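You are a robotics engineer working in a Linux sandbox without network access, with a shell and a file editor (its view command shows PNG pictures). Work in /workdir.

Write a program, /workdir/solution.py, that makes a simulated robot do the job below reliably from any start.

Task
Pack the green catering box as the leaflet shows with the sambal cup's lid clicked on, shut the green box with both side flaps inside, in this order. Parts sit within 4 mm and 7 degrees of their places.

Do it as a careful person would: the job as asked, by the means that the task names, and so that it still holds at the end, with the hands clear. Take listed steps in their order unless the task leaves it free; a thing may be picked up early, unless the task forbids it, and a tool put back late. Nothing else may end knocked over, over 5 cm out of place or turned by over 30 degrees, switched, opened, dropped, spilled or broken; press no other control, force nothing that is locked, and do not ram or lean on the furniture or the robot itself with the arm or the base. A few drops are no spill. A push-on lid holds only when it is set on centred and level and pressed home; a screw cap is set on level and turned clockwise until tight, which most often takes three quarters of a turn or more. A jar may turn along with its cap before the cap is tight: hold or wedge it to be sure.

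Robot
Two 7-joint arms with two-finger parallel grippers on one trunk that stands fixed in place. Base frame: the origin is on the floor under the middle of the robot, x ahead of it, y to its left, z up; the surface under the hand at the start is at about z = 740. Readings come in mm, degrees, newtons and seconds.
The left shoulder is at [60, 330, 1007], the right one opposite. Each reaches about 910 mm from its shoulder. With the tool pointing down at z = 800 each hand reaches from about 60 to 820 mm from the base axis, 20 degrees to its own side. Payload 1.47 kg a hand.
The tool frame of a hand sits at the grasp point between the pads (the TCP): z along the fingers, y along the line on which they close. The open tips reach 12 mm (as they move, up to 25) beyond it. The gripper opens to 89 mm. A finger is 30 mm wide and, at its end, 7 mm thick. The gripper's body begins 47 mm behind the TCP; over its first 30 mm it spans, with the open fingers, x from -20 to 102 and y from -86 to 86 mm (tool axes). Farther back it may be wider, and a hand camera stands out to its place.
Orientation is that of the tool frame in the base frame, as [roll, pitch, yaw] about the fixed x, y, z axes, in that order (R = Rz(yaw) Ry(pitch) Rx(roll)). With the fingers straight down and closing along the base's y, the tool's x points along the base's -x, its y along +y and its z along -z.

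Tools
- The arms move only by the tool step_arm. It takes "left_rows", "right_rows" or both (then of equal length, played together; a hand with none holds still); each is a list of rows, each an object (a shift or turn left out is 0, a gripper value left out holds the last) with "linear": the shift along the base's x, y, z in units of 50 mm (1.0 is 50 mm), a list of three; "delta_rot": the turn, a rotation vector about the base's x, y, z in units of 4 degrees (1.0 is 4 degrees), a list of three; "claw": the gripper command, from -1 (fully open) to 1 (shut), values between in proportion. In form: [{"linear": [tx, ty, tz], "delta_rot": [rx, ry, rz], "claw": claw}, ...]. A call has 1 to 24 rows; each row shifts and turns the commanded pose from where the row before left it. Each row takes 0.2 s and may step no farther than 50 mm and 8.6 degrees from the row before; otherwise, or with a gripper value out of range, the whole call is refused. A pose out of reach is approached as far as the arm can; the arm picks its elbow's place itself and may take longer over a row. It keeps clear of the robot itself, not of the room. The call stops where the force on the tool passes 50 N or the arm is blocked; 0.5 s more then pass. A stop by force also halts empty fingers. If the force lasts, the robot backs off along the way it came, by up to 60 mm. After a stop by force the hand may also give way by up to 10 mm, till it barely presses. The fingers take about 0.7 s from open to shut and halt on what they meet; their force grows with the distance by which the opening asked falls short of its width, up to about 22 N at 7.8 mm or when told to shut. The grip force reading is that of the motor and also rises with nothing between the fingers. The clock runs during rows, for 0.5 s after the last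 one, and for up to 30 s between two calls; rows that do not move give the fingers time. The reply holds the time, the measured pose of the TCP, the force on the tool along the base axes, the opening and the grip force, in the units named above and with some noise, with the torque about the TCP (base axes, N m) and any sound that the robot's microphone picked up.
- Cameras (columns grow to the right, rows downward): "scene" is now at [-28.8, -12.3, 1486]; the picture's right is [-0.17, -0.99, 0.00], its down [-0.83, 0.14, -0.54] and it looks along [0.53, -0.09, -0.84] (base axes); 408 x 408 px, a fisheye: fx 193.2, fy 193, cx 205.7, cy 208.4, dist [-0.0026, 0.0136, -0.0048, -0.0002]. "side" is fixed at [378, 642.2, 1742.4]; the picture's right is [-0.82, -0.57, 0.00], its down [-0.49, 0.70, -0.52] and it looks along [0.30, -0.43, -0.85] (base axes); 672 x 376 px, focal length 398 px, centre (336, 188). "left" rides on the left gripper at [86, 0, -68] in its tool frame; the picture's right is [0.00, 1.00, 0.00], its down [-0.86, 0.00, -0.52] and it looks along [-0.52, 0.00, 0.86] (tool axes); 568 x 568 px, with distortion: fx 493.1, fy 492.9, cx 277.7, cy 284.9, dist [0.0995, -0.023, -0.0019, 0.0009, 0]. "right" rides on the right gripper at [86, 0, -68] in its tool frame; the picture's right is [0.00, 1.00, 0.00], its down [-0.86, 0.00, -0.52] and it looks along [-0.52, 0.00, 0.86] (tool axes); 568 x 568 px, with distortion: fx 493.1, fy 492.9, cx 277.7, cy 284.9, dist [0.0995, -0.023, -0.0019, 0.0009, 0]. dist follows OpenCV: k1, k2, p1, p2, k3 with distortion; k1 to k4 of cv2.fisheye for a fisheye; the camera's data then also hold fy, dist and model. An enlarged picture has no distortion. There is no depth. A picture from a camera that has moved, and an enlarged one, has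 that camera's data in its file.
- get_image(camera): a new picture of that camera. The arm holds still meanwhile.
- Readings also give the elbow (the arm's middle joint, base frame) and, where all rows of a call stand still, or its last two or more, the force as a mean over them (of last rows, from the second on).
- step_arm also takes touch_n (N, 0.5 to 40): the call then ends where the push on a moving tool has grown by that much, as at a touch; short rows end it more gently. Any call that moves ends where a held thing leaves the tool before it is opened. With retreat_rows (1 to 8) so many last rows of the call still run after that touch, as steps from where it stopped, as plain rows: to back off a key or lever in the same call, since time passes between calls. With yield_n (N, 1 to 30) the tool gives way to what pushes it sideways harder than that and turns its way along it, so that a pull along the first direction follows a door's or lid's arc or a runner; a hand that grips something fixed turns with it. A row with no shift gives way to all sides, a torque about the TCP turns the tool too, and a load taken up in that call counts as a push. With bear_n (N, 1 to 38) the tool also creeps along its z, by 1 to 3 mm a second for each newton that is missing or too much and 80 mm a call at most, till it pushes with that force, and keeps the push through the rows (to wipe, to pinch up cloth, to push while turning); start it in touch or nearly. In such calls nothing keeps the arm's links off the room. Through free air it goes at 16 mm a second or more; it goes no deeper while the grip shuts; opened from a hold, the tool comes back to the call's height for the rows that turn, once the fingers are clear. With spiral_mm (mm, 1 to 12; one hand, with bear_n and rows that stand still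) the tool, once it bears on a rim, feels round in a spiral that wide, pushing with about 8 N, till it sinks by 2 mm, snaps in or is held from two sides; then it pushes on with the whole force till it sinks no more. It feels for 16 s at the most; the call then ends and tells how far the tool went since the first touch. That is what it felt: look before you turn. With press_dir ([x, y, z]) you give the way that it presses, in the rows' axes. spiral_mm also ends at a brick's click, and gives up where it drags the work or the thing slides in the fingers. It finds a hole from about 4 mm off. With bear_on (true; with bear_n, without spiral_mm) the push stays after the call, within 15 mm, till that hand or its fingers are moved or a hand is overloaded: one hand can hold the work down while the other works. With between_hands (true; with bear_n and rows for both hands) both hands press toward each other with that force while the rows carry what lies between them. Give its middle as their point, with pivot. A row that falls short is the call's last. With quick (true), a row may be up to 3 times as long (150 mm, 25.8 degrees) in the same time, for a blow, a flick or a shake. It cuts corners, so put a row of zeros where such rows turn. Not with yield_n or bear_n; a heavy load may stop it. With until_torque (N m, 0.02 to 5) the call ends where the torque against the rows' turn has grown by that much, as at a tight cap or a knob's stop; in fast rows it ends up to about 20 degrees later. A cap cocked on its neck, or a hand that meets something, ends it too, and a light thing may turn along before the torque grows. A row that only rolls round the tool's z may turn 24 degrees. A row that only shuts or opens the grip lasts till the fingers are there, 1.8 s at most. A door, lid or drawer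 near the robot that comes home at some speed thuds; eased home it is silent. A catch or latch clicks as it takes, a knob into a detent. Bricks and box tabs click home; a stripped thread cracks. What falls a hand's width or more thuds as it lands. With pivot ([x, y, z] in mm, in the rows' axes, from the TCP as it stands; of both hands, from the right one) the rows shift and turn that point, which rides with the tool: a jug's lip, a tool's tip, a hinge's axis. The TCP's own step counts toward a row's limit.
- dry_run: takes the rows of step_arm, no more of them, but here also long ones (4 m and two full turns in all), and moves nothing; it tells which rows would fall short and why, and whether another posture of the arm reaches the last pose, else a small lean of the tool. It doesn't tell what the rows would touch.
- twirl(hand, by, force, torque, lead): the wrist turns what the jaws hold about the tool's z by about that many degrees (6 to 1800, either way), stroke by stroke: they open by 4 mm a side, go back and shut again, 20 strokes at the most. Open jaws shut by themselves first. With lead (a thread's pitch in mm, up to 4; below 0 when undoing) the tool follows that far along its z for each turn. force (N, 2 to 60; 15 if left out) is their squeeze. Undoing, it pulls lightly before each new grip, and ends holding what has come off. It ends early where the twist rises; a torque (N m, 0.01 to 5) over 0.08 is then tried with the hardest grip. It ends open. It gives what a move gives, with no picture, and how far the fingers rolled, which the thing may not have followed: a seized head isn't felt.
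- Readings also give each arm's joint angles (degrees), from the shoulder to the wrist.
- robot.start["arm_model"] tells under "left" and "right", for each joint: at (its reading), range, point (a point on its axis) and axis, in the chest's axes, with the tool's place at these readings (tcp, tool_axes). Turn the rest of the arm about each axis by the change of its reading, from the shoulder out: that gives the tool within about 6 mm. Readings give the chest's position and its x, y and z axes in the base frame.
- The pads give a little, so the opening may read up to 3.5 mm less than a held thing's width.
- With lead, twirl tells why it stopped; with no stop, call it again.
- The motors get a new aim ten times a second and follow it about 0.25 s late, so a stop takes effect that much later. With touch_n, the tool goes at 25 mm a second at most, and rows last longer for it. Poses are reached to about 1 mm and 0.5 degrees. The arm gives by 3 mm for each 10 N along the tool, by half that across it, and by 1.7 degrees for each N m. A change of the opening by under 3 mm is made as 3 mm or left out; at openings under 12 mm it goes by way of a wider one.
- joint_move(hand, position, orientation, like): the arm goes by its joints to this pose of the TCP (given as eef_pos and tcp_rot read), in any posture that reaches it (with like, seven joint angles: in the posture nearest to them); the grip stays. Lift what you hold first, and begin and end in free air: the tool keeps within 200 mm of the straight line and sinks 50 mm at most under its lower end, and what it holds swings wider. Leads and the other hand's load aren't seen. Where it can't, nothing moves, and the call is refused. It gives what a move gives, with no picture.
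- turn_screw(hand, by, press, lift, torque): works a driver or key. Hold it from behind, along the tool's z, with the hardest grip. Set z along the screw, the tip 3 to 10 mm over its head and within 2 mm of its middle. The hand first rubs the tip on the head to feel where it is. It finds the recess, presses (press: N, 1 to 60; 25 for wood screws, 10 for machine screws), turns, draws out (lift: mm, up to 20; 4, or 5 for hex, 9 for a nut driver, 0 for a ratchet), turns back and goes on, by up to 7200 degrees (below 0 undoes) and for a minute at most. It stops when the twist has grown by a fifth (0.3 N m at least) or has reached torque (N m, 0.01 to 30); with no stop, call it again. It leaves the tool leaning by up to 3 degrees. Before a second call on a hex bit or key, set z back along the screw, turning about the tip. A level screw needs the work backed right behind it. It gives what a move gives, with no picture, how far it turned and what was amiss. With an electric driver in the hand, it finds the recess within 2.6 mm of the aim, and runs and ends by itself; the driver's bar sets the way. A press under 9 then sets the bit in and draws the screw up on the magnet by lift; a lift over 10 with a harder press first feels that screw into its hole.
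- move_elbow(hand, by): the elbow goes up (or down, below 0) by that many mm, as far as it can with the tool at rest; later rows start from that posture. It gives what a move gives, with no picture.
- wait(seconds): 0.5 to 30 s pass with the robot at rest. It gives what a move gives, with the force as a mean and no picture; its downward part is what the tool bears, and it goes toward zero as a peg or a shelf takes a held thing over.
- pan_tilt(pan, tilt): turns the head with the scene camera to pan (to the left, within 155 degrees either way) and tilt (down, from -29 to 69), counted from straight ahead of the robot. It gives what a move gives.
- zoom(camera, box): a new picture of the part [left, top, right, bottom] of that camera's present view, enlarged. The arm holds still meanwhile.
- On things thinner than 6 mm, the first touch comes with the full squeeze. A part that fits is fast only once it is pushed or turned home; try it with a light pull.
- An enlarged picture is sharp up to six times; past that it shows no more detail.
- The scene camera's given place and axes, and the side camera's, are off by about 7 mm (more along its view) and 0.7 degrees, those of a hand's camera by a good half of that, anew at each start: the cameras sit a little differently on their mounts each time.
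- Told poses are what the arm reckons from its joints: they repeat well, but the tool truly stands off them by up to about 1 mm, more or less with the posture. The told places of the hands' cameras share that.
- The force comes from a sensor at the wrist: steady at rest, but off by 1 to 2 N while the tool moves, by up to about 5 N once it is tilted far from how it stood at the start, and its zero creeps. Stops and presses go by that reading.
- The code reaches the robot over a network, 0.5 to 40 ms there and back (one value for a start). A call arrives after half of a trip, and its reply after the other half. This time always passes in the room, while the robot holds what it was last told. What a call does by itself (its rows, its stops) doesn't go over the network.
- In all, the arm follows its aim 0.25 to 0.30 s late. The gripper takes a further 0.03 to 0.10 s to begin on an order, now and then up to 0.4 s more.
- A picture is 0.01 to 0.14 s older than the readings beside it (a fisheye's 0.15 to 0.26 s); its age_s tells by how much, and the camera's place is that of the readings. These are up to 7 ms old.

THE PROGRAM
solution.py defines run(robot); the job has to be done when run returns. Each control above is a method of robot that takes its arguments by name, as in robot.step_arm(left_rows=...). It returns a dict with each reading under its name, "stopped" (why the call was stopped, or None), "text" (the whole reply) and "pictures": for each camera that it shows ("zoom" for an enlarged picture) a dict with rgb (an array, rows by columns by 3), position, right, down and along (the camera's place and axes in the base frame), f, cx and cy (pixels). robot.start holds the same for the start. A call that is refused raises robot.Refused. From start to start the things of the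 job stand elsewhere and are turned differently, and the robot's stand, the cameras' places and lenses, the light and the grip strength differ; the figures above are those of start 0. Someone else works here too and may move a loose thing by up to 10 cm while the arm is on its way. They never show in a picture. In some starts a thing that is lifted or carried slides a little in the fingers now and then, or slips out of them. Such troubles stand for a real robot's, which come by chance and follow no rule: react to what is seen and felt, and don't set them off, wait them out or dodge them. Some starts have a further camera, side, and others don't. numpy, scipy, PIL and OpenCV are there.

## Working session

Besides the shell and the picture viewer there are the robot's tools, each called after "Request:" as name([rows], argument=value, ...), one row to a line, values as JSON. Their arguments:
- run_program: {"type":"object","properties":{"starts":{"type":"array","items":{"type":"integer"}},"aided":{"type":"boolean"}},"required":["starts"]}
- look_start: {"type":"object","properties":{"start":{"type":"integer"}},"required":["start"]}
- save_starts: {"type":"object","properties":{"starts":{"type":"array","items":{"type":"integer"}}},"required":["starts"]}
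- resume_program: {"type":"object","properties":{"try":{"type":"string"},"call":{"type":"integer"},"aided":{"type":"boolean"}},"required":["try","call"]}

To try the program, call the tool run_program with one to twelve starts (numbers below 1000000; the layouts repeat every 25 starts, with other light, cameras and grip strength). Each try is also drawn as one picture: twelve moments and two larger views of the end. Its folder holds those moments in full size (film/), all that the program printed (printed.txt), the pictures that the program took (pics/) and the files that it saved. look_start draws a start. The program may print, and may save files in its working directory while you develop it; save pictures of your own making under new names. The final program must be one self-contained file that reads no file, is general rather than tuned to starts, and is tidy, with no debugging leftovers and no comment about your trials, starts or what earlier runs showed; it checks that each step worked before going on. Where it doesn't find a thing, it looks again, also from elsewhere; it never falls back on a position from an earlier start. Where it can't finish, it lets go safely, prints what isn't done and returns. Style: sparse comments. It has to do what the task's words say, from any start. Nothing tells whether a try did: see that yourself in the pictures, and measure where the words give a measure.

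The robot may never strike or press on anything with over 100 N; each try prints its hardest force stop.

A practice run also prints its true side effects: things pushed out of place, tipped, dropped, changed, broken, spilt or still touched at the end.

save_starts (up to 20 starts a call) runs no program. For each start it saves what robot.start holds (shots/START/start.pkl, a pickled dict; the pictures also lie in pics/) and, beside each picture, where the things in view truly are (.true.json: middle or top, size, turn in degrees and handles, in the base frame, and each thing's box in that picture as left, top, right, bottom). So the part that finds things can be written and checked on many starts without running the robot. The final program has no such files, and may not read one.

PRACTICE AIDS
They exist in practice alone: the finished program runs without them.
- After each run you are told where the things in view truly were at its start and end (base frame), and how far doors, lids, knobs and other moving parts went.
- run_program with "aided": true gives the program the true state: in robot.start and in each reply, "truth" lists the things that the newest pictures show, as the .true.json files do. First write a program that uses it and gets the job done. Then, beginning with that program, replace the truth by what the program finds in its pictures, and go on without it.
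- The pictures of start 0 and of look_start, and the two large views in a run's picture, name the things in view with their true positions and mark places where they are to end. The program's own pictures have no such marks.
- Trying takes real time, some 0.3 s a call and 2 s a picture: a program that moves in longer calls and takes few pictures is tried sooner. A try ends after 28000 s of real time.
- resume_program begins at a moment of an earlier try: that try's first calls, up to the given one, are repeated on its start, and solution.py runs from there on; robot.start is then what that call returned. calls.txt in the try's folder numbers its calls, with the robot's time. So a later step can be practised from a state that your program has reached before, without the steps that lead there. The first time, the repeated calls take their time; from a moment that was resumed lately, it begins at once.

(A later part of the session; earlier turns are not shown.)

```bash
cd /workdir; cat src/a_geom.py src/b_arm.py
```

```text
"""Packs the green catering box as its leaflet shows, and shuts it. Units: mm, degrees, newtons."""
import collections
import functools
import itertools

import cv2
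import numpy as np
from scipy.spatial.transform import Rotation

TABLE = 740.0
NEAREST_WALL = -500.0
OPEN = 88.9


class Trouble(Exception):
    """A step did not go as it should."""


# ---------------------------------------------------------------- geometry

def shift(x=0.0, y=0.0, z=0.0):
    pose = np.eye(4)
    pose[:3, 3] = x, y, z
    return pose


def spin(vector):
    pose = np.eye(4)
    pose[:3, :3] = Rotation.from_rotvec(vector, degrees=True).as_matrix()
    return pose


def rx(angle):
    return spin([angle, 0, 0])


def ry(angle):
    return spin([0, angle, 0])


def rz(angle):
    return spin([0, 0, angle])


def inv(pose):
    return np.linalg.inv(pose)


def apply(pose, points):
    return np.asarray(points, float) @ pose[:3, :3].T + pose[:3, 3]


def norm(v):
    return np.linalg.norm(v, axis=-1)


def unit(v):
    return v / np.maximum(norm(v)[..., None], 1e-9)


def apart(a, b):
    return norm(a[:3, 3] - b[:3, 3])


def wrap(angle):
    return (angle + 180) % 360 - 180


def bearing(v):
    return np.degrees(np.arctan2(v[..., 1], v[..., 0]))


def yaw_of(pose):
    return bearing(pose[:3, 0])


def tilt_of(pose):
    return np.degrees(np.arccos(np.clip(pose[2, 2], -1, 1)))


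def level(pose):
    return shift(*pose[:3, 3]) @ rz(yaw_of(pose))


def turn_between(a, b):
    return Rotation.from_matrix(b[..., :3, :3] @ np.swapaxes(a[..., :3, :3], -1, -2)).as_rotvec(degrees=True)


def downward(heading, lean=0.0):
    """Fingers down and camera toward heading, the wrist leaning back from it."""
    return rz(heading) @ ry(-lean) @ rx(180)


def block(xs, ys, zs, pose=np.eye(4)):
    """An oriented block, as its middle's pose and its half sizes."""
    span = np.array([xs, ys, zs], float)
    return pose @ shift(*span.mean(1)), np.abs(span[:, 1] - span[:, 0]) / 2


def carried(pose, blocks):
    return [(pose @ middle, half) for middle, half in blocks]


def stacked(blocks):
    return np.array([middle for middle, _ in blocks]), np.array([half for _, half in blocks])


def clearance(some, others, beyond=80.0):
    """The least gap between two sets of blocks, by separating axes; below zero where they overlap."""
    if not some or not others:
        return beyond
    (a, half_a), (b, half_b) = stacked(some), stacked(others)
    apart = a[:, None, :3, 3] - b[:, :3, 3]
    outside = np.maximum(np.abs(np.einsum('nmi,mij->nmj', apart, b[:, :3, :3])) - half_b, 0)
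    i, j = np.nonzero(norm(outside) - norm(half_a)[:, None] < beyond)
    if not len(i):
        return beyond
    a, b = a[i, :3, :3].transpose(0, 2, 1), b[j, :3, :3].transpose(0, 2, 1)
    axes = np.concatenate([a, b, np.cross(a[:, :, None], b[:, None]).reshape(-1, 9, 3)], 1)
    spans = np.concatenate([a * half_a[i, :, None], b * half_b[j, :, None], apart[i, j, None]], 1)
    reach = np.abs(unit(axes) @ spans.transpose(0, 2, 1))
    gap = np.where(norm(axes) > 1e-3, reach[..., 6] - reach[..., :6].sum(-1), -1e3)
    return min(beyond, gap.max(1).min())


def hidden(blocks, points, eye):
    """Which points are covered by the blocks, seen from eye."""
    if not blocks:
        return np.zeros(len(points), bool)
    middles, half = stacked(blocks)
    local = (np.vstack([eye, points]) - middles[:, None, :3, 3]) @ middles[:, :3, :3]
    start, half = local[:, :1], half[:, None]
    ray = local[:, 1:] - start + 1e-9
    a, b = (-half - start) / ray, (half - start) / ray
    enter, leave = np.minimum(a, b).max(-1), np.maximum(a, b).min(-1)
    return ((enter < leave) & (leave > 0) & (enter < 1 - 3 / norm(points - eye))).any(0)


# ---------------------------------------------------------------- the gripper, in its tool frame

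MOUNT = shift(86, 0, -68) @ ry(-31.2) @ rz(90)


def tip(width):
    """How far the finger tips reach beyond the TCP."""
    return np.sqrt(55 ** 2 - (width / 2 - 9) ** 2) - 29.9


def finger_blocks(width):
    y, z = width / 2, tip(width)
    knuckle = np.interp(width, [0, 27, OPEN], [50, 64, 86])
    parts = []
    for s in (1, -1):
        parts += [block((-15, 15), (s * y, s * (y + 7)), (z - 40, z)),
                  block((-9, 9), (s * (y + 6), s * (y + 14)), (z - 42, z - 10)),
                  block((-11, 11), (s * (y + 2), s * (y + 17.5)), (z - 54, z - 40)),
                  block((-11, 11), (s * (y + 2), s * (y + 17.5 + knuckle) / 2), (-45, z - 52)),
                  block((-11, 11), (0, s * knuckle), (-85, np.interp(width, [0, OPEN], [-36, -45])))]
    return parts


BODY = [block((-28, 28), (-52, 52), (-85, -47)), block((-38, 38), (-52, 52), (-155, -85)),
        block((-58, -30), (-16, 16), (-120, -82)), block((30, 111), (-22, 22), (-102, -62)),
        block((-48, 48), (-48, 48), (-290, -155))]


def hand_blocks(width):
    return finger_blocks(width) + BODY


# ---------------------------------------------------------------- the arms

Load = collections.namedtuple('Load', 'name pose shape origin')


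class Arm:
    def __init__(self, rig, name):
        self.rig, self.name = rig, name
        self.side = 1 if name == 'left' else -1
        model, chest = rig.state['arm_model'][name], np.array(rig.state['chest position'])
        self.zero, self.limits = np.array(model['at']), np.array(model['range'])
        self.pivots, self.axes = np.array(model['point']) + chest, unit(np.array(model['axis']))
        self.tool = shift(*(model['tcp'] + chest))
        self.tool[:3, :3] = np.array(model['tool_axes']).T
        self.mount = self.told_mount = inv(self.pose) @ camera_pose(rig.state['pictures'][name])
        self.grey = np.full(3, 128, np.float32)
        self.rest = viewpoint([430, 0, 790], 590, 90 * self.side, -44)
        self.other = self.load = None

    def read(self, key):
        return np.array(self.rig.state[f'{self.name}_{key}'], float)

    @property
    def pose(self):
        pose = shift(*self.read('eef_pos'))
        pose[:3, :3] = Rotation.from_euler('xyz', self.read('tcp_rot'), degrees=True).as_matrix()
        return pose

    @property
    def width(self):
        return float(self.read('grip_width'))

    @property
    def burden(self):
        return carried(self.load.pose, self.load.shape) if self.load else []

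    def azimuth(self, point):
        return bearing(np.asarray(point)[..., :2] - self.pivots[0, :2])

    def twist(self, pose):
        """The camera's heading, counted from the way the arm points."""
        return wrap(bearing(pose[..., :3, 1]) + 90 - self.azimuth(pose[..., :3, 3]))

    def forward(self, joints):
        """The tool's poses, and a point on each joint's axis and its direction."""
        turn, offset = np.eye(3)[None], np.zeros((len(joints), 3))
        points, axes = [], []
        for angle, pivot, axis in zip((joints - self.zero).T, self.pivots, self.axes):
            points.append(turn @ pivot + offset)
            axes.append(np.broadcast_to(turn @ axis, offset.shape))
            turn = turn @ Rotation.from_rotvec(np.outer(angle, axis), degrees=True).as_matrix()
            offset = points[-1] - turn @ pivot
        poses = np.tile(np.eye(4), (len(joints), 1, 1))
        poses[:, :3, :3], poses[:, :3, 3] = turn, offset
        return poses @ self.tool, np.stack(points, 1), np.stack(axes, 1)

    def off_wall(self, poses, points):
        """How far the arm and the hand stay from the wall on the right."""
        hand = poses[:, 1] @ np.array([(111, 0, -80, 1), (0, 70, -60, 1), (0, -70, -60, 1)]).T - 10
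        return np.hstack([points[:, 2:, 1] - (90, 90, 75, 75, 60), hand]).min(1) - self.rig.wall

    def solve(self, poses):
        """Joint angles with the elbow up, and whether each pose is within easy reach."""
        poses = np.asarray(poses).reshape(-1, 4, 4)
        joints = np.tile([0.0, 10, 0, 100, 0, 70, 0], (len(poses), 1))
        joints[:, 0], joints[:, 6] = -self.side * self.azimuth(poses[:, :3, 3]), self.side * self.twist(poses)
        for _ in range(18):
            reached, points, axes = self.forward(joints)
            error = np.hstack([(poses - reached)[:, :3, 3], 250 * np.radians(turn_between(reached, poses))])
            jac = np.concatenate([np.cross(axes, reached[:, None, :3, 3] - points), 250 * axes], -1)
            jac[:, 2] = 0
            step = np.linalg.solve(jac.transpose(0, 2, 1) @ jac + 100 * np.eye(6), error[..., None])
            step = np.degrees(jac @ step)[..., 0]
            joints += step * np.minimum(1, 25 / (np.abs(step).max(1, keepdims=True) + 1e-9))
            joints[:, 3] = np.maximum(joints[:, 3], 30)
        free = ((joints > self.limits[:, 0] + 9) & (joints < self.limits[:, 1] - 9)).all(1)
        return joints, free & (norm(error) < 1) & (joints[:, 5] > 12) & (self.off_wall(poses, points) > 0)

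    def glide(self, a, b, share):
        """Poses between a and b that keep the wrist off its stop."""
        heading = [self.twist(p) + self.azimuth(p[:3, 3]) for p in (a, b)]
        first = rz(-heading[0]) @ a
        tilt = turn_between(first, rz(-heading[1]) @ b)
        poses = np.array([rz(heading[0] + s * (heading[1] - heading[0])) @ spin(s * tilt) @ first for s in share])
        poses[:, :3, 3] = a[:3, 3] + np.outer(share, b[:3, 3] - a[:3, 3])
        return poses

    def path(self, stops, step=40.0, turn=8.0):
        """One pose a row, from the first stop through the others, resting for a row at each corner."""
        poses = [stops[0]]
        for a, b in zip(stops, stops[1:]):
            probe = self.glide(a, b, np.linspace(0, 1, 5))
            angle = norm(turn_between(probe[:-1], probe[1:])).max() * 4
            rows = max(1, int(np.ceil(max(norm(b[:3, 3] - a[:3, 3]) / step, angle / turn))))
            poses += [*self.glide(a, b, np.arange(1, rows + 1) / rows), b]
        return np.array(poses[:-1])

    def move(self, *stops, step=40.0, turn=8.0, **options):
        return self.rig.play({self: self.path([self.pose, *stops], step, turn)}, **options)

    def grip(self, width):
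        self.rig.call('step_arm', **{f'{self.name}_rows': [{'claw': float(np.clip(1 - 2 * width / OPEN, -1, 1))}]})

    def swing(self, pose):
        """Goes to a pose in free air by the joints, ending with the elbow up."""
        angles = Rotation.from_matrix(pose[:3, :3]).as_euler('xyz', degrees=True)
        return self.rig.call('joint_move', hand=self.name, position=pose[:3, 3].tolist(), orientation=angles.tolist(),
                             like=self.solve(pose)[0][0].tolist())['stopped']


class Rig:
    def __init__(self, robot):
        self.robot, self.state, self.heard, self.wall = robot, dict(robot.start), '', NEAREST_WALL
        self.arms = self.left, self.right = Arm(self, 'left'), Arm(self, 'right')
        self.left.other, self.right.other = self.right, self.left

    def call(self, tool, **arguments):
        try:
            reply = getattr(self.robot, tool)(**arguments)
        except self.robot.Refused as refusal:
            raise Trouble(f'{tool} was refused: {refusal}')
        self.state.update(reply)
        self.heard += str(reply.get('heard', ''))
        return reply

    def play(self, paths, **options):
        """Runs the arms' paths together; returns why they stopped early, if they did."""
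        count = max(len(poses) for poses in paths.values()) - 1
        rows = {}
        for arm, poses in paths.items():
            steps = zip(np.diff(poses[:, :3, 3], axis=0) / 50, turn_between(poses[:-1], poses[1:]) / 4)
            rows[f'{arm.name}_rows'] = [{'linear': s.tolist(), 'delta_rot': t.tolist()} for s, t in steps]
            rows[f'{arm.name}_rows'] += [{}] * (count + 1 - len(poses))
        for first in range(0, count, 24):
            reply = self.call('step_arm', **{key: some[first:first + 24] for key, some in rows.items()}, **options)
            if reply['stopped']:
                return reply['stopped']
        return None


def viewpoint(target, distance, heading, slant=0.0):
    """The tool pose whose camera faces target: from straight above, or slanted toward heading."""
    return shift(*target) @ rz(heading) @ ry(-slant) @ rz(-90) @ rx(180) @ shift(z=-distance) @ inv(MOUNT)
```

```bash
cd /workdir; cat src/c_things.py src/d_sight.py
```

```text
# ---------------------------------------------------------------- the things, each with its origin in the middle of its base

RIM = (105.5, 69.1, 56.7)
FOOT = (95, 62.8)
LID = (101.9, 139.5)
LID_AT_REST = 105.0
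FOLDED = 98.0
FLAP = [(0, 22.5), (18, 20), (26, 12), (47.5, 15), (47.5, 73), (0, 136)]
DIVIDERS = [((-23.7, -58), (-23.7, 58)), ((-23.7, 8.2), (86, 8.2)), ((-86, -23.6), (-23.7, -23.6)),
            ((26.3, -58), (26.3, 8.2)), ((59, -58), (59, 8.2))]
EDGES = [(-86.7, -58.8), (86.7, -58.8), (86.7, 58.8), (-86.7, 58.8)]
WALLS = [(a, b, 19.3) for a, b in DIVIDERS] + [(a, b, 25.5) for a, b in zip(EDGES, EDGES[1:] + EDGES[:1])]
SIZE = {'box': (211, 138, 57), 'liner': (176, 120, 26), 'rice': (54, 75, 40), 'drumstick': (98, 42, 32), 'cup': (40, 40, 30),
        'cap': (45, 45, 10), 'tofu': (27, 56, 29), 'tempeh': (21, 57, 32), 'cucumber': (55, 26, 25)}
PLACE = {'liner': ('box', (0, 0, 1)), 'rice': ('liner', (-55.8, 17.7, 3)), 'drumstick': ('liner', (30.9, 33.5, 3)),
         'cup': ('liner', (0.4, -24.5, 3)), 'cap': ('cup', (0, 0, 23)), 'tofu': ('liner', (42.4, -25, 3)),
         'tempeh': ('liner', (72.8, -25, 3)), 'cucumber': ('liner', (-55.6, -40.8, 3))}
ORDER = ('liner', 'drumstick', 'rice', 'cup', 'cap', 'tofu', 'tempeh', 'cucumber')
THINGS = ('box',) + ORDER
ROUND = ('cup', 'cap')
FOODS = ('rice', 'drumstick', 'tofu', 'tempeh', 'cucumber')


def lid_frame(angle):
    """In the box's frame; the lid runs along -y from its hinge, and is shut at 0."""
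    return shift(0, *RIM[1:]) @ rx(-angle)


def flap_frame(side, angle, fold):
    return lid_frame(angle) @ shift(side * LID[0]) @ ry(side * fold)


def box_blocks(angle, *folds):
    parts = [block((-FOOT[0], FOOT[0]), (-FOOT[1], FOOT[1]), (0, 1)),
             block((-LID[0], LID[0]), (-LID[1], 0), (-0.5, 0.5), lid_frame(angle))]
    for side, fold in zip((-1, 1), folds):
        flap = flap_frame(side, angle, fold)
        parts += [block((-1, 0), (-66, 66), (0, 58), rz(90 - 90 * side) @ shift(FOOT[0]) @ ry(10.9)),
                  block((-1, 0), (-101, 101), (0, 57.4), rz(90 * side) @ shift(FOOT[1]) @ ry(7)),
                  block((0, side * 47.5), (-78, -13), (-0.5, 0.5), flap),
                  block((0, side * 24), (-115, -78), (-0.5, 0.5), flap)]
    return parts


def solid(name):
    x, y, z = np.array(SIZE[name]) / (2, 2, 1)
    if name == 'liner':
        return [block((-x, x), (-y, y), (0, 3))] + [
            block((min(a[0], b[0]) - 1, max(a[0], b[0]) + 1), (min(a[1], b[1]) - 1, max(a[1], b[1]) + 1), (0, top))
            for a, b, top in WALLS]
    if name in ROUND:
        return [block((-0.96 * x, 0.96 * x), (-0.4 * x, 0.4 * x), (0, z), rz(a)) for a in (0, 45, 90, 135)]
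    if name == 'drumstick':
        return [block((-x + 3, 2), (-y + 2, y - 2), (0, z - 3)), block((2, x), (-11, 11), (3, z - 6))]
    return [block((-x + 1, x - 1), (-y + 1, y - 1), (0, z - 2))]


class Scene:
    """Where the things are believed to be, and the angles of the box's lid and flaps."""

    def __init__(self, at=(), packed=()):
        self.at, self.packed = dict(at), list(packed)
        self.hinges = np.array([LID_AT_REST, 0, 0])

    def shape(self, name):
        return box_blocks(*self.hinges) if name == 'box' else solid(name)

    def blocks(self, *without):
        return [b for name, pose in self.at.items() if name not in without for b in carried(pose, self.shape(name))]

    def obstacles(self, *without):
        """The things, the table, the trunk, and what lies behind the things, where the leaflet and the bottle stand."""
        room = [block((0, 1200), (-900, 900), (TABLE - 50, TABLE)), block((-200, 150), (-200, 200), (0, 1600))]
        for y in range(-600, 601, 200):
            back = max([780] + [pose[0, 3] + 50 for pose in self.at.values() if abs(pose[1, 3] - y) < 220])
            room.append(block((0, 200), (-100, 100), (0, 310), shift(back, y, TABLE) @ ry(30)))
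        return self.blocks(*without) + room

    def dishes(self, *without):
        """The room that a dish may take up round each food that is still out."""
        return [block((-72, 72), (-72, 72), (-4, 8), self.at[name]) for name in FOODS
                if name in self.at and name not in self.packed and name not in without]

    def move(self, name, pose):
        if name == 'box' and self.packed:
            self.at.update({inside: pose @ inv(self.at[name]) @ self.at[inside] for inside in self.packed})
        self.at[name] = pose

    def target(self, name):
        parent, spot = PLACE[name]
        turn = rz(yaw_of(self.at['box' if parent == 'box' else 'liner']))
        return shift(*self.at[parent][:3, 3]) @ turn @ shift(*spot)


# ---------------------------------------------------------------- how each thing is held

def pinch(point, heading, lean, width, depth=0.0, roll=0.0):
    """The tool's pose when the pads' lowest corner reaches depth past point."""
    corner = np.interp(abs(lean), [0, 20], [15.5, 5])
    ahead = np.sign(lean) * (15.5 * np.cos(np.radians(lean)) - corner)
    above = 15.5 * abs(np.sin(np.radians(lean))) - depth
    return shift(*point) @ rz(heading) @ rx(roll) @ shift(ahead, 0, above) @ downward(0, lean) @ shift(z=-tip(width))


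Grip = collections.namedtuple('Grip', 'width approach squeeze release drop')
GRIP = {'box': Grip(1.6, 24, 0, 14, (0, 0, 0.5)),
        'liner': Grip(2, 18, 0, 12, (0, 0, 0.5)),
        'rice': Grip(52, 72, 50, 57, (0, 0, 8)),
        'drumstick': Grip(39, 60, 36.5, 43, (0, 0, 14)),
        'cup': Grip(39.6, 60, 36, 45, (-0.8, 0, 0.5)),
        'cap': Grip(44.6, 62, 37, 49, (0, 0, 8)),
        'tofu': Grip(23, 44, 22.5, 28, (0, 0, 10)),
        'tempeh': Grip(20, 40, 17.5, 23.5, (0, 0, 10)),
        'cucumber': Grip(24.8, 44, 22.5, 28, (0, 0.5, 14))}
LEANS = (0, 12, 20, 26, 32, 38, -12, -20)
HOVER = 72.0


@functools.cache
def grasps(name):
    """Ways to hold a thing, as the tool's poses in the thing's frame, and how much each is disliked."""
    if name == 'box':
        ways = [((s * 101.5, -10, 35), h, 0, 11 * s * np.sign(h)) for s in (1, -1) for h in (-90, 90)]
        ways += [((x, -66.5, 35), h, 0, 7 if h == 0 else -7) for x in (0, -45, 45) for h in (0, 180)]
    elif name == 'liner':
        ways = [((0, 8.2, 7), h, 0, 0) for h in (0, 180)]
        ways += [((-23.7, y, 7), h, 0, 0) for y in (27, -41) for h in (90, -90)]
    elif name == 'drumstick':
        ways = [((-20, 0, 14.3), h, 5, 19 if h == 0 else -19) for h in (0, 180)]
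    else:
        height = {'rice': 17, 'cup': 15, 'cap': 1.5, 'tofu': 14.5, 'tempeh': 19, 'cucumber': 11.5}[name]
        headings = range(0, 360, 30) if name in ROUND else (0, 180) if name == 'cucumber' else (90, -90)
        ways = [((0, 0, height), h, 0, 0) for h in headings]
    poses = [pinch(point, h, lean, GRIP[name].width, depth, roll) for point, h, depth, roll in ways for lean in LEANS]
    return np.array(poses), np.array([abs(lean) + 12 * (lean < 0) + 0.1 * norm(w[0][:2]) for w in ways for lean in LEANS])


def alike(name):
    """The turns that leave a thing looking the same."""
    step = 30 if name in ROUND else 360 if name in ('box', 'liner', 'drumstick') else 180
    return np.array([rz(angle) for angle in range(0, 360, step)])


def fork(side, angle, fold, width=3.5, back=0.0):
    """The tool's pose, in the box's frame, when the fingers straddle a flap from above."""
    return flap_frame(side, angle, fold) @ shift(30 * side, -74 - back) @ rx(-90) @ rz(90 + 90 * side) @ shift(z=-tip(width))


# ---------------------------------------------------------------- what the things look like

# Ranges of log(red/green), log(green/blue) and log(green), all counted from the table's grey.
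RED = [(0.5, 2.0), (-0.1, 0.35), (-2.2, 0.3)]
DARK = [(-0.3, 0.3), (-0.3, 0.3), (-5, -0.75)]
TONES = {'fingers': [DARK], 'liner': [DARK], 'cap': [RED], 'cup': [RED],
         'box': [[(0.035, 0.17), (0.085, 0.32), (-1.3, 0.7)], [(-0.9, -0.15), (0.05, 0.5), (-2.2, 0.1)]],
         'rice': [[(0.015, 0.07), (0.03, 0.10), (-1.1, 0.65)]],
         'drumstick': [[(0.33, 0.6), (0.42, 1.0), (-1.6, 0.2)]],
         'tofu': [[(0.17, 0.31), (0.6, 1.2), (-1.2, 0.5)]],
         'tempeh': [[(0.27, 0.5), (0.2, 0.58), (-1.9, -0.1)]],
         'cucumber': [[(-0.5, -0.14), (0.3, 0.95), (-1.6, 0.4)]]}


def corners(xs, ys, zs):
    return np.array(list(itertools.product(xs, ys, zs)), float)


def ring(radius, height, count=40):
    angle = np.linspace(0, 2 * np.pi, count, endpoint=False)
    return np.c_[radius * np.cos(angle), radius * np.sin(angle), np.full(count, height)]


def pillow(half, powers):
    """A superellipsoid."""
    grid = np.stack(np.meshgrid(*[np.linspace(-1, 1, 9)] * 3), -1).reshape(-1, 3)
    rays = grid[np.abs(grid).max(1) == 1]
    lo, hi = np.zeros(len(rays)), np.ones(len(rays))
    for _ in range(20):
        scale = (lo + hi) / 2
        inside = (np.abs(rays * scale[:, None]) ** np.asarray(powers)).sum(1) < 1
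        lo, hi = np.where(inside, scale, lo), np.where(inside, hi, scale)
    return rays * lo[:, None] * half + (0, 0, half[2])


def drumstick(sections):
    rings = [ring(1, 0, 20)[:, [2, 0, 1]] * (0, wide, high) + (x, 0, z) for x, z, wide, high in sections]
    return [np.vstack(rings[a:b + 1]) for a, b in ((0, 5), (5, 6), (6, 7), (7, 8), (8, 11))]


SECTIONS = [(-48.7, 15.3, 2.7, 2.8), (-46, 15.2, 10, 8), (-40, 15, 16, 12), (-31, 14.7, 19.2, 14.4),
            (-20, 14.3, 20.8, 15.9), (-5, 13.8, 17.3, 13.4), (10, 12.5, 11.8, 10.8), (22, 11.1, 8.6, 7.7),
            (32, 9.9, 8.4, 8.3), (40, 9, 11.4, 10.1), (46, 8.2, 9.4, 8.3), (48.2, 7.9, 3, 3)]
FORMS = {'liner': [corners((-87.7, 87.7), (-59.8, 59.8), (0, 25.5))],
         'rice': [pillow((27.1, 37.4, 19.1), (4.1, 4.6, 4.5))],
         'tofu': [pillow((13.1, 27.5, 14.2), (7.1, 7.4, 5.6))],
         'tempeh': [pillow((10.2, 27.7, 16.1), (7.9, 8.8, 7.5))],
         'cucumber': [pillow((27, 12.5, 12.5), (3, 3, 3))],
         'drumstick': drumstick(SECTIONS),
         'cup': [ring(18.1, 30), ring(18.3, 21)],
         'cap': [np.vstack([ring(21.7, 0), ring(22.3, 9.3)])]}


def box_form(angle, *folds):
    parts = [np.vstack([corners((-RIM[0], RIM[0]), (-RIM[1], RIM[1]), RIM[2:]),
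                        corners((-FOOT[0], FOOT[0]), (-FOOT[1], FOOT[1]), (0,))]),
             apply(lid_frame(angle), corners((-LID[0], LID[0]), (-LID[1], 0), (0,)))]
    for side, fold in zip((-1, 1), folds):
        flap = apply(flap_frame(side, angle, fold), [(side * u, -s, 0) for u, s in FLAP])
        parts += [flap[[0, 1, 4, 5]], flap[1:5]]
    return parts


def wall_form(eye):
    """The faces of the liner's dividers, and the inner ones of its sides, that are turned to the eye."""
    faces = []
    for a, b, top in WALLS:
        normal = unit(np.subtract(b, a))[::-1] * (-1, 1)
        ahead = (eye[:2] - a) @ normal
        if (abs(ahead) if (a, b) in DIVIDERS else ahead) > 0.15 * eye[2]:
            faces.append(np.array([(*(end + np.sign(ahead) * normal), z) for end in (a, b) for z in (4.2, top)]))
    return faces


def pad_form(width):
    y, z = width / 2, tip(width)
    return [part for s in (1, -1) for part in (
        corners((-15, 15), (s * (y + 1.7), s * (y + 8)), (z - 45, z - 0.8)),
        corners((-13.9, 13.9), (s * y, s * (y + 2)), (z - 45, z - 1.4)))]


# ---------------------------------------------------------------- pictures

def camera_pose(picture):
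    pose = shift(*picture['position'])
    pose[:3, :3] = np.array([picture['right'], picture['down'], picture['along']]).T
    return pose


def likeness(tone, rgb):
    """How well colours, white balanced, agree with a tone."""
    r, g, b = np.moveaxis(np.log(np.maximum(rgb, 0) + 0.03), -1, 0)
    found = np.stack([r - g, g - b, g], -1)
    best = 0
    for lo, hi in np.transpose(TONES[tone], (0, 2, 1)):
        miss = np.maximum(np.maximum(lo - found, found - hi), 0) / np.minimum(0.2 * (hi - lo), (0.15, 0.15, 0.2))
        best = np.maximum(best, np.exp(-(miss ** 2).sum(-1)))
    return best


def contrast(a, b):
    """The difference between colours, with more weight on hue than on brightness."""
    return norm((a - b) @ np.array([[0.33, 2, 0], [0.34, -2, 2], [0.33, 0, -2]], np.float32))


class View:
    def __init__(self, arm, picture):
        self.arm, self.width, self.load, self.picture = arm, arm.width, arm.load, picture
        self.near = carried(arm.other.pose, hand_blocks(arm.other.width) + arm.other.burden)
        self.raw = cv2.GaussianBlur(np.asarray(picture['rgb'], np.float32), (0, 0), 0.8)
        self.tool = camera_pose(picture) @ inv(arm.told_mount)

    @property
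    def camera(self):
        return self.tool @ self.arm.mount

    def project(self, points, camera=None):
        local = apply(inv(self.camera if camera is None else camera), points)
        x, y = np.moveaxis(np.clip(local[..., :2] / np.maximum(local[..., 2:], 1), -1.2, 1.2), -1, 0)
        p = self.picture
        k1, k2, p1, p2, k3 = p.get('dist', np.zeros(5))
        r = x * x + y * y
        gain = 1 + r * (k1 + r * (k2 + r * k3))
        return np.stack([p['cx'] + p['f'] * (x * gain + 2 * p1 * x * y + p2 * (r + 2 * x * x)),
                         p['cy'] + p.get('fy', p['f']) * (y * gain + 2 * p2 * x * y + p1 * (r + 2 * y * y))], -1)

    def framed(self, pixels, border=4):
        return ((pixels > border) & (pixels < np.array(self.raw.shape[1::-1]) - 1 - border)).all(-1)

    def colour(self, pixels):
        flat = pixels.reshape(len(pixels), -1, 2).astype(np.float32)
        found = cv2.remap(self.raw, flat, None, cv2.INTER_LINEAR, borderMode=cv2.BORDER_REPLICATE)
        return found.reshape(*pixels.shape[:-1], 3) / self.arm.grey

    def fingers(self):
        return [(middle, half + 1.5) for middle, half in carried(self.tool, finger_blocks(self.width))]

    def outline(self, parts, spacing, camera=None, common=False):
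        """Spots round convex parts, or round what they have in common: each between two points, with its normal."""
        local = apply(inv(self.camera if camera is None else camera), np.vstack(parts))
        flat = self.picture['f'] * local[:, :2] / np.maximum(local[:, 2:], 15)
        spots, fences = [], []
        for first, part in zip(np.cumsum([0] + [len(p) for p in parts]), parts):
            a = first + cv2.convexHull(flat[first:first + len(part)].astype(np.float32), returnPoints=False).ravel()
            b = np.roll(a, -1)
            length = norm(flat[b] - flat[a]) + 1e-9
            normal = unit(flat[b] - flat[a])[:, ::-1] * (1, -1)
            along = np.arange(spacing / 2, length.sum(), spacing)
            edge = np.searchsorted(np.cumsum(length), along)
            share = 1 - (np.cumsum(length)[edge] - along) / length[edge]
            edge_on = cv2.contourArea(flat[a].astype(np.float32)) < length.sum()
            spots.append(np.c_[a[edge], b[edge], share, normal[edge]][:0 if edge_on else None])
            fences.append((normal, (normal * flat[a]).sum(1)))
        spots = np.vstack(spots)
        a, b, share, normal = spots[:, 0].astype(int), spots[:, 1].astype(int), spots[:, 2:3], spots[:, 3:]
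        probe = flat[a] + share * (flat[b] - flat[a]) + (-0.5 if common else 1.5) * normal
        outside = np.array([(probe @ n.T > offset).any(1) for n, offset in fences])
        free = ~outside.any(0) if common else outside.all(0)
        depth = np.maximum(local[:, 2:], 15)
        share = share * depth[a] / (share * depth[a] + (1 - share) * depth[b])
        return a[free], b[free], share[free], normal[free]

    def edges(self, tone, pixels, normals, reach):
        """At each pixel along the normals: how sure it is that the thing ends there, and where exactly."""
        steps = np.arange(-reach - 5, reach + 5.5)
        line = pixels[:, None] + steps[:, None] * normals[:, None]
        aside = 1.2 * normals[:, None, ::-1] * (1, -1)
        rgb = sum(self.colour(line + k * aside) for k in (-1, 0, 1)) / 3
        if tone == 'walls':  # darker than the level faces above and below them
            light = np.log(rgb.mean(-1) + 0.05)
            slope, faint = np.maximum(light[:, 2:] - light[:, :-2], 0), 0.08
            fitting = likeness('liner', rgb[:, 2:-8]) * likeness('liner', rgb[:, 7:-3] / 2)
        else:
            slope, like = contrast(rgb[:, 2:], rgb[:, :-2]), likeness(tone, rgb)
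            faint, fitting = 0.012 + 0.03 * rgb[:, 5:-5, 1], like[:, 2:-8] * (1 - 0.75 * like[:, 8:-2] * (tone != 'rice'))
        here, before, after = slope[:, 4:-4], slope[:, 3:-5], slope[:, 5:-3]
        sharp = np.maximum(here - (slope[:, :-8] + slope[:, 8:]) / 2, here / 5) * ((here >= before) & (here > after))
        sure = sharp / (sharp + faint) * (0.12 + fitting)
        return sure, steps[5:-5] + np.clip((after - before) / (4 * here - 2 * before - 2 * after + 1e-9), -1, 1)


def best_guess(slope, profiles, pull, reach):
    """Of many trial steps, the one that brings most of the outline onto edges."""
    blurred = cv2.GaussianBlur(np.pad(profiles, ((0, 0), (4, 4))), (0, 1), reach / 10 + 0.5)
    spread = np.linalg.cholesky(np.linalg.inv(slope.T @ slope / len(slope) / (0.45 * reach) ** 2 + pull))
    dice, step = np.random.default_rng(0), np.zeros(len(pull))
    for scale in (1, 0.35):
        trials = np.vstack([step, step + scale * dice.normal(size=(600, len(step))) @ spread.T])
        column = np.clip(np.rint(trials @ slope.T) + reach + 4, 0, 2 * reach + 8).astype(int)
        step = trials[blurred[np.arange(len(slope)), column].sum(1).argmax()]
    return step


def adjust(terms, start, spread, reaches):
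    """Finds the values for which outlines lie on the pictures' edges.

    Each term is (view, tone, covering blocks, model), where model(values) gives the camera's pose and the parts.
    Returns the values, how well the outlines agree with the edges (0 to 1), and the most that a view shows of one."""
    values, pull = np.array(start, float), np.diag(1 / np.square(spread))
    for reach in reaches:
        found, shown = [], 0.0
        for view, tone, cover, model in terms:
            camera, parts = model(values)
            if not parts:
                continue
            a, b, share, normals = view.outline(parts, 5, camera, common=tone == 'cup')

            def spots(form):
                points = np.vstack(form)
                return points[a] + share * (points[b] - points[a])

            pixels = view.project(spots(parts), camera)
            seen = view.framed(pixels) & ~hidden(cover, spots(parts), camera[:3, 3])
            if seen.any():
                shown = max(shown, seen.mean())
                a, b, share, normals, pixels = a[seen], b[seen], share[seen], normals[seen], pixels[seen]
                varied = [model(values + 0.02 * step) for step in np.eye(len(values))]
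                slope = np.array([((view.project(spots(p), c) - pixels) * normals).sum(1) / 0.02 for c, p in varied])
                found.append((slope.T, *view.edges(tone, pixels, normals, reach)))
        if not found:
            return values, 0.0, 0.0
        slope, profiles, places = (np.vstack(part) for part in zip(*found))
        step = best_guess(slope, profiles, pull, reach) if reach > 5 else np.zeros(len(values))
        width = max(3, 0.4 * reach)
        best = (profiles * np.exp(-0.7 * ((places - (slope @ step)[:, None]) / width) ** 2)).argmax(1)
        miss, sure = places[np.arange(len(best)), best], profiles[np.arange(len(best)), best]
        for scale in np.geomspace(width, width / 3, 5):
            weight = 2.7 * sure / (1 + ((miss - slope @ step) / scale) ** 2) ** 2 / width ** 2
            step = np.linalg.solve((slope.T * weight) @ slope + pull, slope.T @ (weight * miss) - pull @ (values - start))
        values += step
    agreement = np.minimum(sure / 0.5, 1) * np.exp(-((miss - slope @ step) / 2.5) ** 2)
    return values, agreement.sum() / max(len(miss), 25), shown


def nudged(pose, values):
    """A pose shifted along and turned about its own axes."""
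    return pose @ shift(*values[:3]) @ spin(values[3:6])
```

```bash
cd /workdir; cat src/e_eyes.py src/f_plan.py
```

```text
# ---------------------------------------------------------------- finding the things

CELL = 3.0
GRID = np.stack(np.meshgrid(np.arange(255, 920, CELL), np.arange(-590, 600, CELL), indexing='ij'), -1)


def form(name, pose, hinges):
    return [apply(pose, part) for part in (box_form(*hinges) if name == 'box' else FORMS[name])]


def plan_view(views, height, cover):
    """What each view shows of a level plane: the cells that it sees, and their colours."""
    points = np.c_[GRID.reshape(-1, 2), np.full(GRID.size // 2, height)]
    layers = []
    for view in views:
        pixels = view.project(points)
        cells = np.nonzero(view.framed(pixels))[0]
        cells = cells[~hidden(view.fingers() + cover, points[cells], view.camera[:3, 3])]
        if len(cells):
            layers.append((cells, view.colour(np.resize(pixels[cells], (len(cells) // 500 + 1, 500, 2))).reshape(-1, 3)[:len(cells)]))
    return layers


def candidates(name, layers, count):
    """Where a thing's colour fills its footprint but not the ground round it: (score, x, y, yaw)."""
    like, seen, light = np.zeros((3, *GRID.shape[:2]), np.float32)
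    for cells, colours in layers:
        like.flat[cells] += likeness(name, colours)
        light.flat[cells] = np.minimum(colours[:, 1], np.where(seen.flat[cells], light.flat[cells], np.inf))
        seen.flat[cells] += 1
    like, seen = like / np.maximum(seen, 1), np.minimum(seen, 1)
    if name == 'rice':  # it shares its hue with the steel dish, but is light from every side
        around = cv2.GaussianBlur(light, (0, 0), 30 / CELL) / (cv2.GaussianBlur(seen, (0, 0), 30 / CELL) + 1e-6)
        like *= np.clip((light / (around + 1e-6) - 1) / 0.12, 0, 1)
    half = np.array(SIZE[name][:2]) / 2
    span = CELL * np.arange(-(norm(half) + 25) // CELL, (norm(half) + 25) // CELL + 2)
    patch = np.stack(np.meshgrid(span, span, indexing='ij'), -1)

    def mean(mask):
        mask = (mask / mask.sum()).astype(np.float32)
        return cv2.filter2D(like, -1, mask, borderType=0) / np.maximum(cv2.filter2D(seen, -1, mask, borderType=0), 0.5)

    yaws = [0] if name in ROUND else np.arange(0, 180, 10)
    scores = []
    for yaw in yaws:
        beyond = norm(patch) - half[0] if name in ROUND else (np.abs(patch @ rz(yaw)[:2, :2]) - half).max(-1)
        scores.append(mean(beyond < -3) - mean((beyond > 5) & (beyond < 20)))
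    best, turn = np.max(scores, 0), np.argmax(scores, 0)
    found = []
    while len(found) < count and best.max() > 0.1:
        cell = np.unravel_index(best.argmax(), best.shape)
        found.append((best[cell], *GRID[cell], yaws[turn[cell]]))
        best[norm(GRID - GRID[cell]) < max(25, 0.6 * half.min())] = 0
    return found


# How far a fit may stray from its guess: along and about the thing's own axes.
UPRIGHT = (30, 30, 0.01, 0.01, 0.01, 20)
ANY_LEVEL = (30, 30, 2, 0.01, 0.01, 20)
NEARBY = (3, 3, 0.01, 0.01, 0.01, 1)
ANY_WAY = (10, 10, 6, 10, 10, 10)

Fit = collections.namedtuple('Fit', 'agreement shown pose hinges')


class Eyes:
    def __init__(self, rig, scene):
        self.rig, self.scene = rig, scene

    def snap(self, arm):
        return View(arm, self.rig.call('get_image', camera=arm.name)['pictures'][arm.name])

    def cover(self, name, view):
        load = carried(view.tool @ view.load.pose, view.load.shape) if view.load and view.load.name != name else []
        return view.fingers() + view.near + load + self.scene.blocks(name)

    def balance(self, views):
        for arm in self.rig.arms:
            pixels = np.concatenate([v.raw[:350:4, ::4].reshape(-1, 3) for v in views if v.arm is arm]) + 1
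            arm.grey = (np.median(pixels / pixels[:, 1:2], 0) * np.median(pixels[:, 1])).astype(np.float32)

    def calibrate(self, views, sightings):
        """Finds how the cameras sit on the hands, from the fingers and from things seen from several sides."""
        def camera(view, values):
            return nudged(view.tool @ view.arm.told_mount, values[3 - 3 * view.arm.side:])

        def pads(view):
            return lambda values: (camera(view, values), [apply(view.tool, part) for part in pad_form(view.width)])

        def placed(name, values):
            x, y, yaw = values[13 + 3 * list(sightings).index(name):][:3]
            return self.scene.at[name] @ shift(x, y) @ rz(yaw)

        def thing(view, name):
            return lambda values: (camera(view, values), form(name, placed(name, values), self.scene.hinges + (values[12], 0, 0)))

        terms = [(view, 'fingers', carried(view.tool, finger_blocks(view.width)[1::5]), pads(view)) for view in views]
        terms += [(view, name, self.cover(name, view), thing(view, name)) for name in sightings
                  for view in sightings[name] if view.framed(view.project(self.scene.at[name][:3, 3]), -60)]
        start = np.zeros(13 + 3 * len(sightings))
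        for arm in self.rig.arms:
            offset = inv(arm.told_mount) @ arm.mount
            start[3 - 3 * arm.side:][:6] = *offset[:3, 3], *turn_between(np.eye(4), offset)
        if sightings:
            values = adjust(terms, start, [4, 4, 6, 0.7, 0.7, 0.7] * 2 + [3] + [4, 4, 2] * len(sightings), (10, 5, 3, 3))[0]
        else:
            values = adjust(terms, start, [3, 3, 5, 0.3, 0.3, 0.3] * 2 + [1], (45, 30, 15, 6, 3, 3))[0]
        for arm in self.rig.arms:
            arm.mount = nudged(arm.told_mount, values[3 - 3 * arm.side:])
        self.scene.at.update({name: placed(name, values) for name in sightings})

    def fit(self, name, views, guess, spread=UPRIGHT, reaches=(12, 5, 3, 3)):
        """The pose near guess that suits the views best."""
        def model(view, parts):
            return lambda values: (view.camera, [apply(nudged(guess, values), part) for part in parts])

        def box(view):
            return lambda values: (view.camera, form('box', nudged(guess, values), self.scene.hinges + values[6:]))

        terms = []
        for view in views:
            if not view.framed(view.project(guess[:3, 3]), -250):
                continue
            cover = self.cover(name, view)
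            if name == 'liner':
                boxed = 'box' in self.scene.at and apart(guess, self.scene.at['box']) < 30
                terms += [(view, name, cover, model(view, [FORMS[name][0][1::2]] if boxed else FORMS[name])),
                          (view, 'walls', cover + carried(guess, solid(name)[1:]),
                           model(view, wall_form(apply(inv(guess), view.camera[:3, 3]))))]
            else:
                terms.append((view, name, cover, box(view) if name == 'box' else model(view, FORMS[name])))
        spread = [*spread, 3, 5, 5] if name == 'box' else spread
        values, agreement, shown = adjust(terms, np.zeros(len(spread)), spread, reaches)
        return Fit(agreement, shown, nudged(guess, values), values[6:])

    def search(self, name, views):
        """Where the views show a thing most plainly."""
        fits = [Fit(0.0, 0.0, None, None)]
        layers = plan_view(views, TABLE + (55 if name == 'box' else 20), self.scene.blocks(name, *ORDER))
        for score, x, y, yaw in candidates(name, layers, 4):
            for turn in (0, 180) if name in ('box', 'liner', 'drumstick') else (-12, 12) if name == 'rice' else (0,):
                guess = shift(x, y, TABLE + 4 * (name in FOODS)) @ rz(yaw + turn)
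                fit = self.fit(name, views, guess, reaches=(40, 25, 12, 5, 3) if name == 'box' else (16, 8, 4, 3))
                plain = min(1, score / (0.45 if name in ('box', 'liner') else 0.7)) * min(1, fit.shown / 0.6)
                fits.append(fit._replace(agreement=fit.agreement * plain))
        return max(fits, key=lambda fit: fit.agreement)


# ---------------------------------------------------------------- planning

def raised(pose, height):
    return shift(z=height) @ pose


def hover(pose, grasp):
    """Where the tool carries a thing just before setting it down at pose."""
    return raised(pose, TABLE + HOVER - pose[2, 3]) @ grasp


def route(arm, start, goal, body, obstacles, box, margin=15.0):
    """Stops on a low, free way for the blocks that ride on the tool: straight, or round an end of the box."""
    def gap(pose):
        return clearance(carried(pose, body), obstacles, margin)

    need = max(min(gap(start), gap(goal)), 0) - 2
    ends = apply(inv(box), [start[:3, 3], goal[:3, 3]])
    detours = [apply(box, [(x, y, 0) for y in ys])[:, :2] for x in (-320, -250, -190, 190, 250, 320)
               for ys in (ends[:1, 1], ends[1:, 1], ends[:, 1], (ends[0, 1], -30), (-30, ends[1, 1]))]
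    ways = [(0, [goal])]
    for height in sorted({max(start[2, 3], goal[2, 3], TABLE + h) for h in (0, 130, 180, 240, 300)}):
        first, last = (raised(pose, height - pose[2, 3]) for pose in (start, goal))
        climb = 6 * (height - min(start[2, 3], goal[2, 3]))
        ways.append((climb, [first, last, goal]))
        for points, shares in itertools.product(detours, ((0.4, 0.8), (0, 1), (0, 0), (1, 1))):
            between = arm.glide(first, last, shares[:len(points)])
            between[:, :2, 3] = points
            length = norm(np.diff([start[:2, 3], *points, goal[:2, 3]], axis=0)).sum()
            ways.append((climb + length + 40 * len(points), [first, *between, last, goal]))
    for _, stops in sorted(ways, key=lambda way: way[0]):
        stops = [q for p, q in zip([start] + stops, stops) if not np.allclose(p, q, atol=0.01)] or [goal]
        if all(gap(pose) >= need for pose in stops):
            poses = arm.path([start, *stops], 20, 8)[1:]
            if all(gap(poses[k]) >= need for k in np.argsort(np.arange(len(poses)) % 5)) and arm.solve(poses)[1].all():
                return stops
    return None


def can_swing(arm, goal, obstacles, margin=25.0):
    """Whether the empty hand stays in free air if the joints turn straight to their angles at goal."""
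    poses, points, _ = arm.forward(np.linspace(arm.read('joint angles'), arm.solve(goal)[0][0], 25))
    room, way = arm.off_wall(poses, points), poses[:, :3, 3]
    direct = norm(way - np.linspace(way[0], way[-1], len(way))).max() < 170 and way[:, 2].min() > way[[0, -1], 2].min() - 35
    return direct and room.min() >= min(room[0], 0) - 1 and all(
        clearance(carried(pose, hand_blocks(arm.width)), obstacles, margin) >= margin for pose in poses[::-1])


def room_for_hand(pose, width, obstacles):
    """The least gap that the hand leaves on its way down to pose."""
    return min(clearance(carried(raised(pose, h), hand_blocks(width)), obstacles, 10) for h in (0, 25, HOVER))


def strain(arm, poses):
    """How awkward it is for an arm to come down to each pose; infinite where it cannot."""
    flat = poses.reshape(-1, 4, 4)
    joints, free = arm.solve(np.vstack([flat, raised(flat, HOVER)]))
    cost = np.maximum(np.abs(joints[:, 6]) - 60, 0) / 6 + np.maximum(55 - joints[:, 3], 0)
    cost += np.maximum(30 - joints[:, 5], 0) + np.maximum(-arm.side * np.tile(flat[:, 1, 3], 2), 0) / 10
    return np.where(free, cost, np.inf).reshape(2, *poses.shape[:-2]).max(0)


Transfer = collections.namedtuple('Transfer', 'cost arm turn grasp')


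def transfers(arms, scene, name, goal, leeway=0.0, enough=4):
    """Ways to take a thing to goal in one go, the best first.

    The tool takes it at scene.at[name] @ turn @ grasp and leaves it at goal @ drop @ grasp."""
    grip, (poses, dislike) = GRIP[name], grasps(name)
    picks, places = scene.at[name] @ alike(name)[:, None] @ poses, goal @ shift(*grip.drop) @ poses
    here = there = scene.obstacles(name)
    if name == 'box':
        here, there = here + carried(scene.at[name], lid_blocks(scene)), there + carried(goal, lid_blocks(scene))
    if name not in FOODS:
        here = here + scene.dishes()
    options = []
    for arm in arms:
        other = carried(arm.other.rest, hand_blocks(OPEN))
        cost = dislike + strain(arm, places)
        for k in np.nonzero(np.isfinite(cost))[0]:
            gap = room_for_hand(places[k], grip.release, there + other)
            cost[k] += np.inf if gap < -2 - leeway else 5 * max(3 - gap, 0)
        useful = np.nonzero(np.isfinite(cost))[0]
        if len(useful):
            total = cost[useful] + strain(arm, picks[:, useful])
            options += [(total[t, k], arm, t, useful[k], other) for t, k in zip(*np.nonzero(np.isfinite(total)))]
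    found = []
    for cost, arm, t, k, other in sorted(options, key=lambda option: option[0]):
        if sum(way.cost <= cost for way in found) >= enough:
            break
        gap = room_for_hand(picks[t, k], grip.approach, here + other)
        if gap > -leeway:
            found.append(Transfer(cost + 4 * max(8 - gap, 0), arm, alike(name)[t], poses[k]))
    return sorted(found, key=lambda way: way.cost)


def lid_blocks(scene):
    return [scene.shape('box')[k] for k in (1, 4, 5, 8, 9)]


def can_shut(arms, box):
    stages = [(LID_AT_REST, 0, 3.5, 70), (LID_AT_REST, 0), (LID_AT_REST, FOLDED, 3.5, 20), (85, FOLDED)]
    return all(arm.solve([box @ fork(-arm.side, *stage) for stage in stages])[1].all() for arm in arms)


def box_spots(arms, scene):
    """Poses for the box in which both arms can shut it, those with most room round it first."""
    others, spots = scene.blocks('box') + scene.dishes(), []
    grid = itertools.product(range(370, 540, 32), range(-140, 141, 35), range(-120, -59, 15))
    for pose in [scene.at['box']] + [shift(x, y, TABLE) @ rz(yaw) for x, y, yaw in grid]:
        body = [block((-108, 108), (-72, 72), (0, 57), pose), block((-150, 150), (72, 110), (0, 195), pose)]
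        gap = clearance(body, others, 90)
        awry = abs(wrap(yaw_of(pose) + 90)) + 0.3 * abs(pose[1, 3]) + 0.2 * abs(pose[0, 3] - 450)
        if gap > 8 and abs(wrap(yaw_of(pose) + 90)) < 35:
            spots.append((awry - gap - 25 * (pose is scene.at['box']), pose))
    return (pose for _, pose in sorted(spots, key=lambda spot: spot[0]) if can_shut(arms, pose))


def side_spots(scene, name):
    """Free places on the table to set a thing down and take it anew, the nearest first."""
    others, spots = scene.blocks(name) + scene.dishes(name), []
    for x, y, yaw in itertools.product(range(360, 730, 60), range(-420, 421, 60), range(0, 360, 45)):
        pose = shift(x, y, TABLE) @ rz(yaw)
        gap = clearance(carried(pose, solid(name)[:1]), others, 60)
        if gap > 25:
            spots.append((norm(pose[:2, 3] - scene.at[name][:2, 3]) - 4 * gap + abs(wrap(yaw - yaw_of(scene.at[name]))), pose))
    return [pose for _, pose in sorted(spots, key=lambda spot: spot[0])]


def hard_things(arms, scene, box):
    """How many things could not go straight into the box, if it stood at that pose."""
    future, count = Scene({**scene.at, 'box': box}), 0
    for name in ORDER:
        goal = future.target(name)
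        count += not transfers(arms, future, name, goal, enough=1)
        future.at[name] = goal
        future.packed.append(name)
    return count
```

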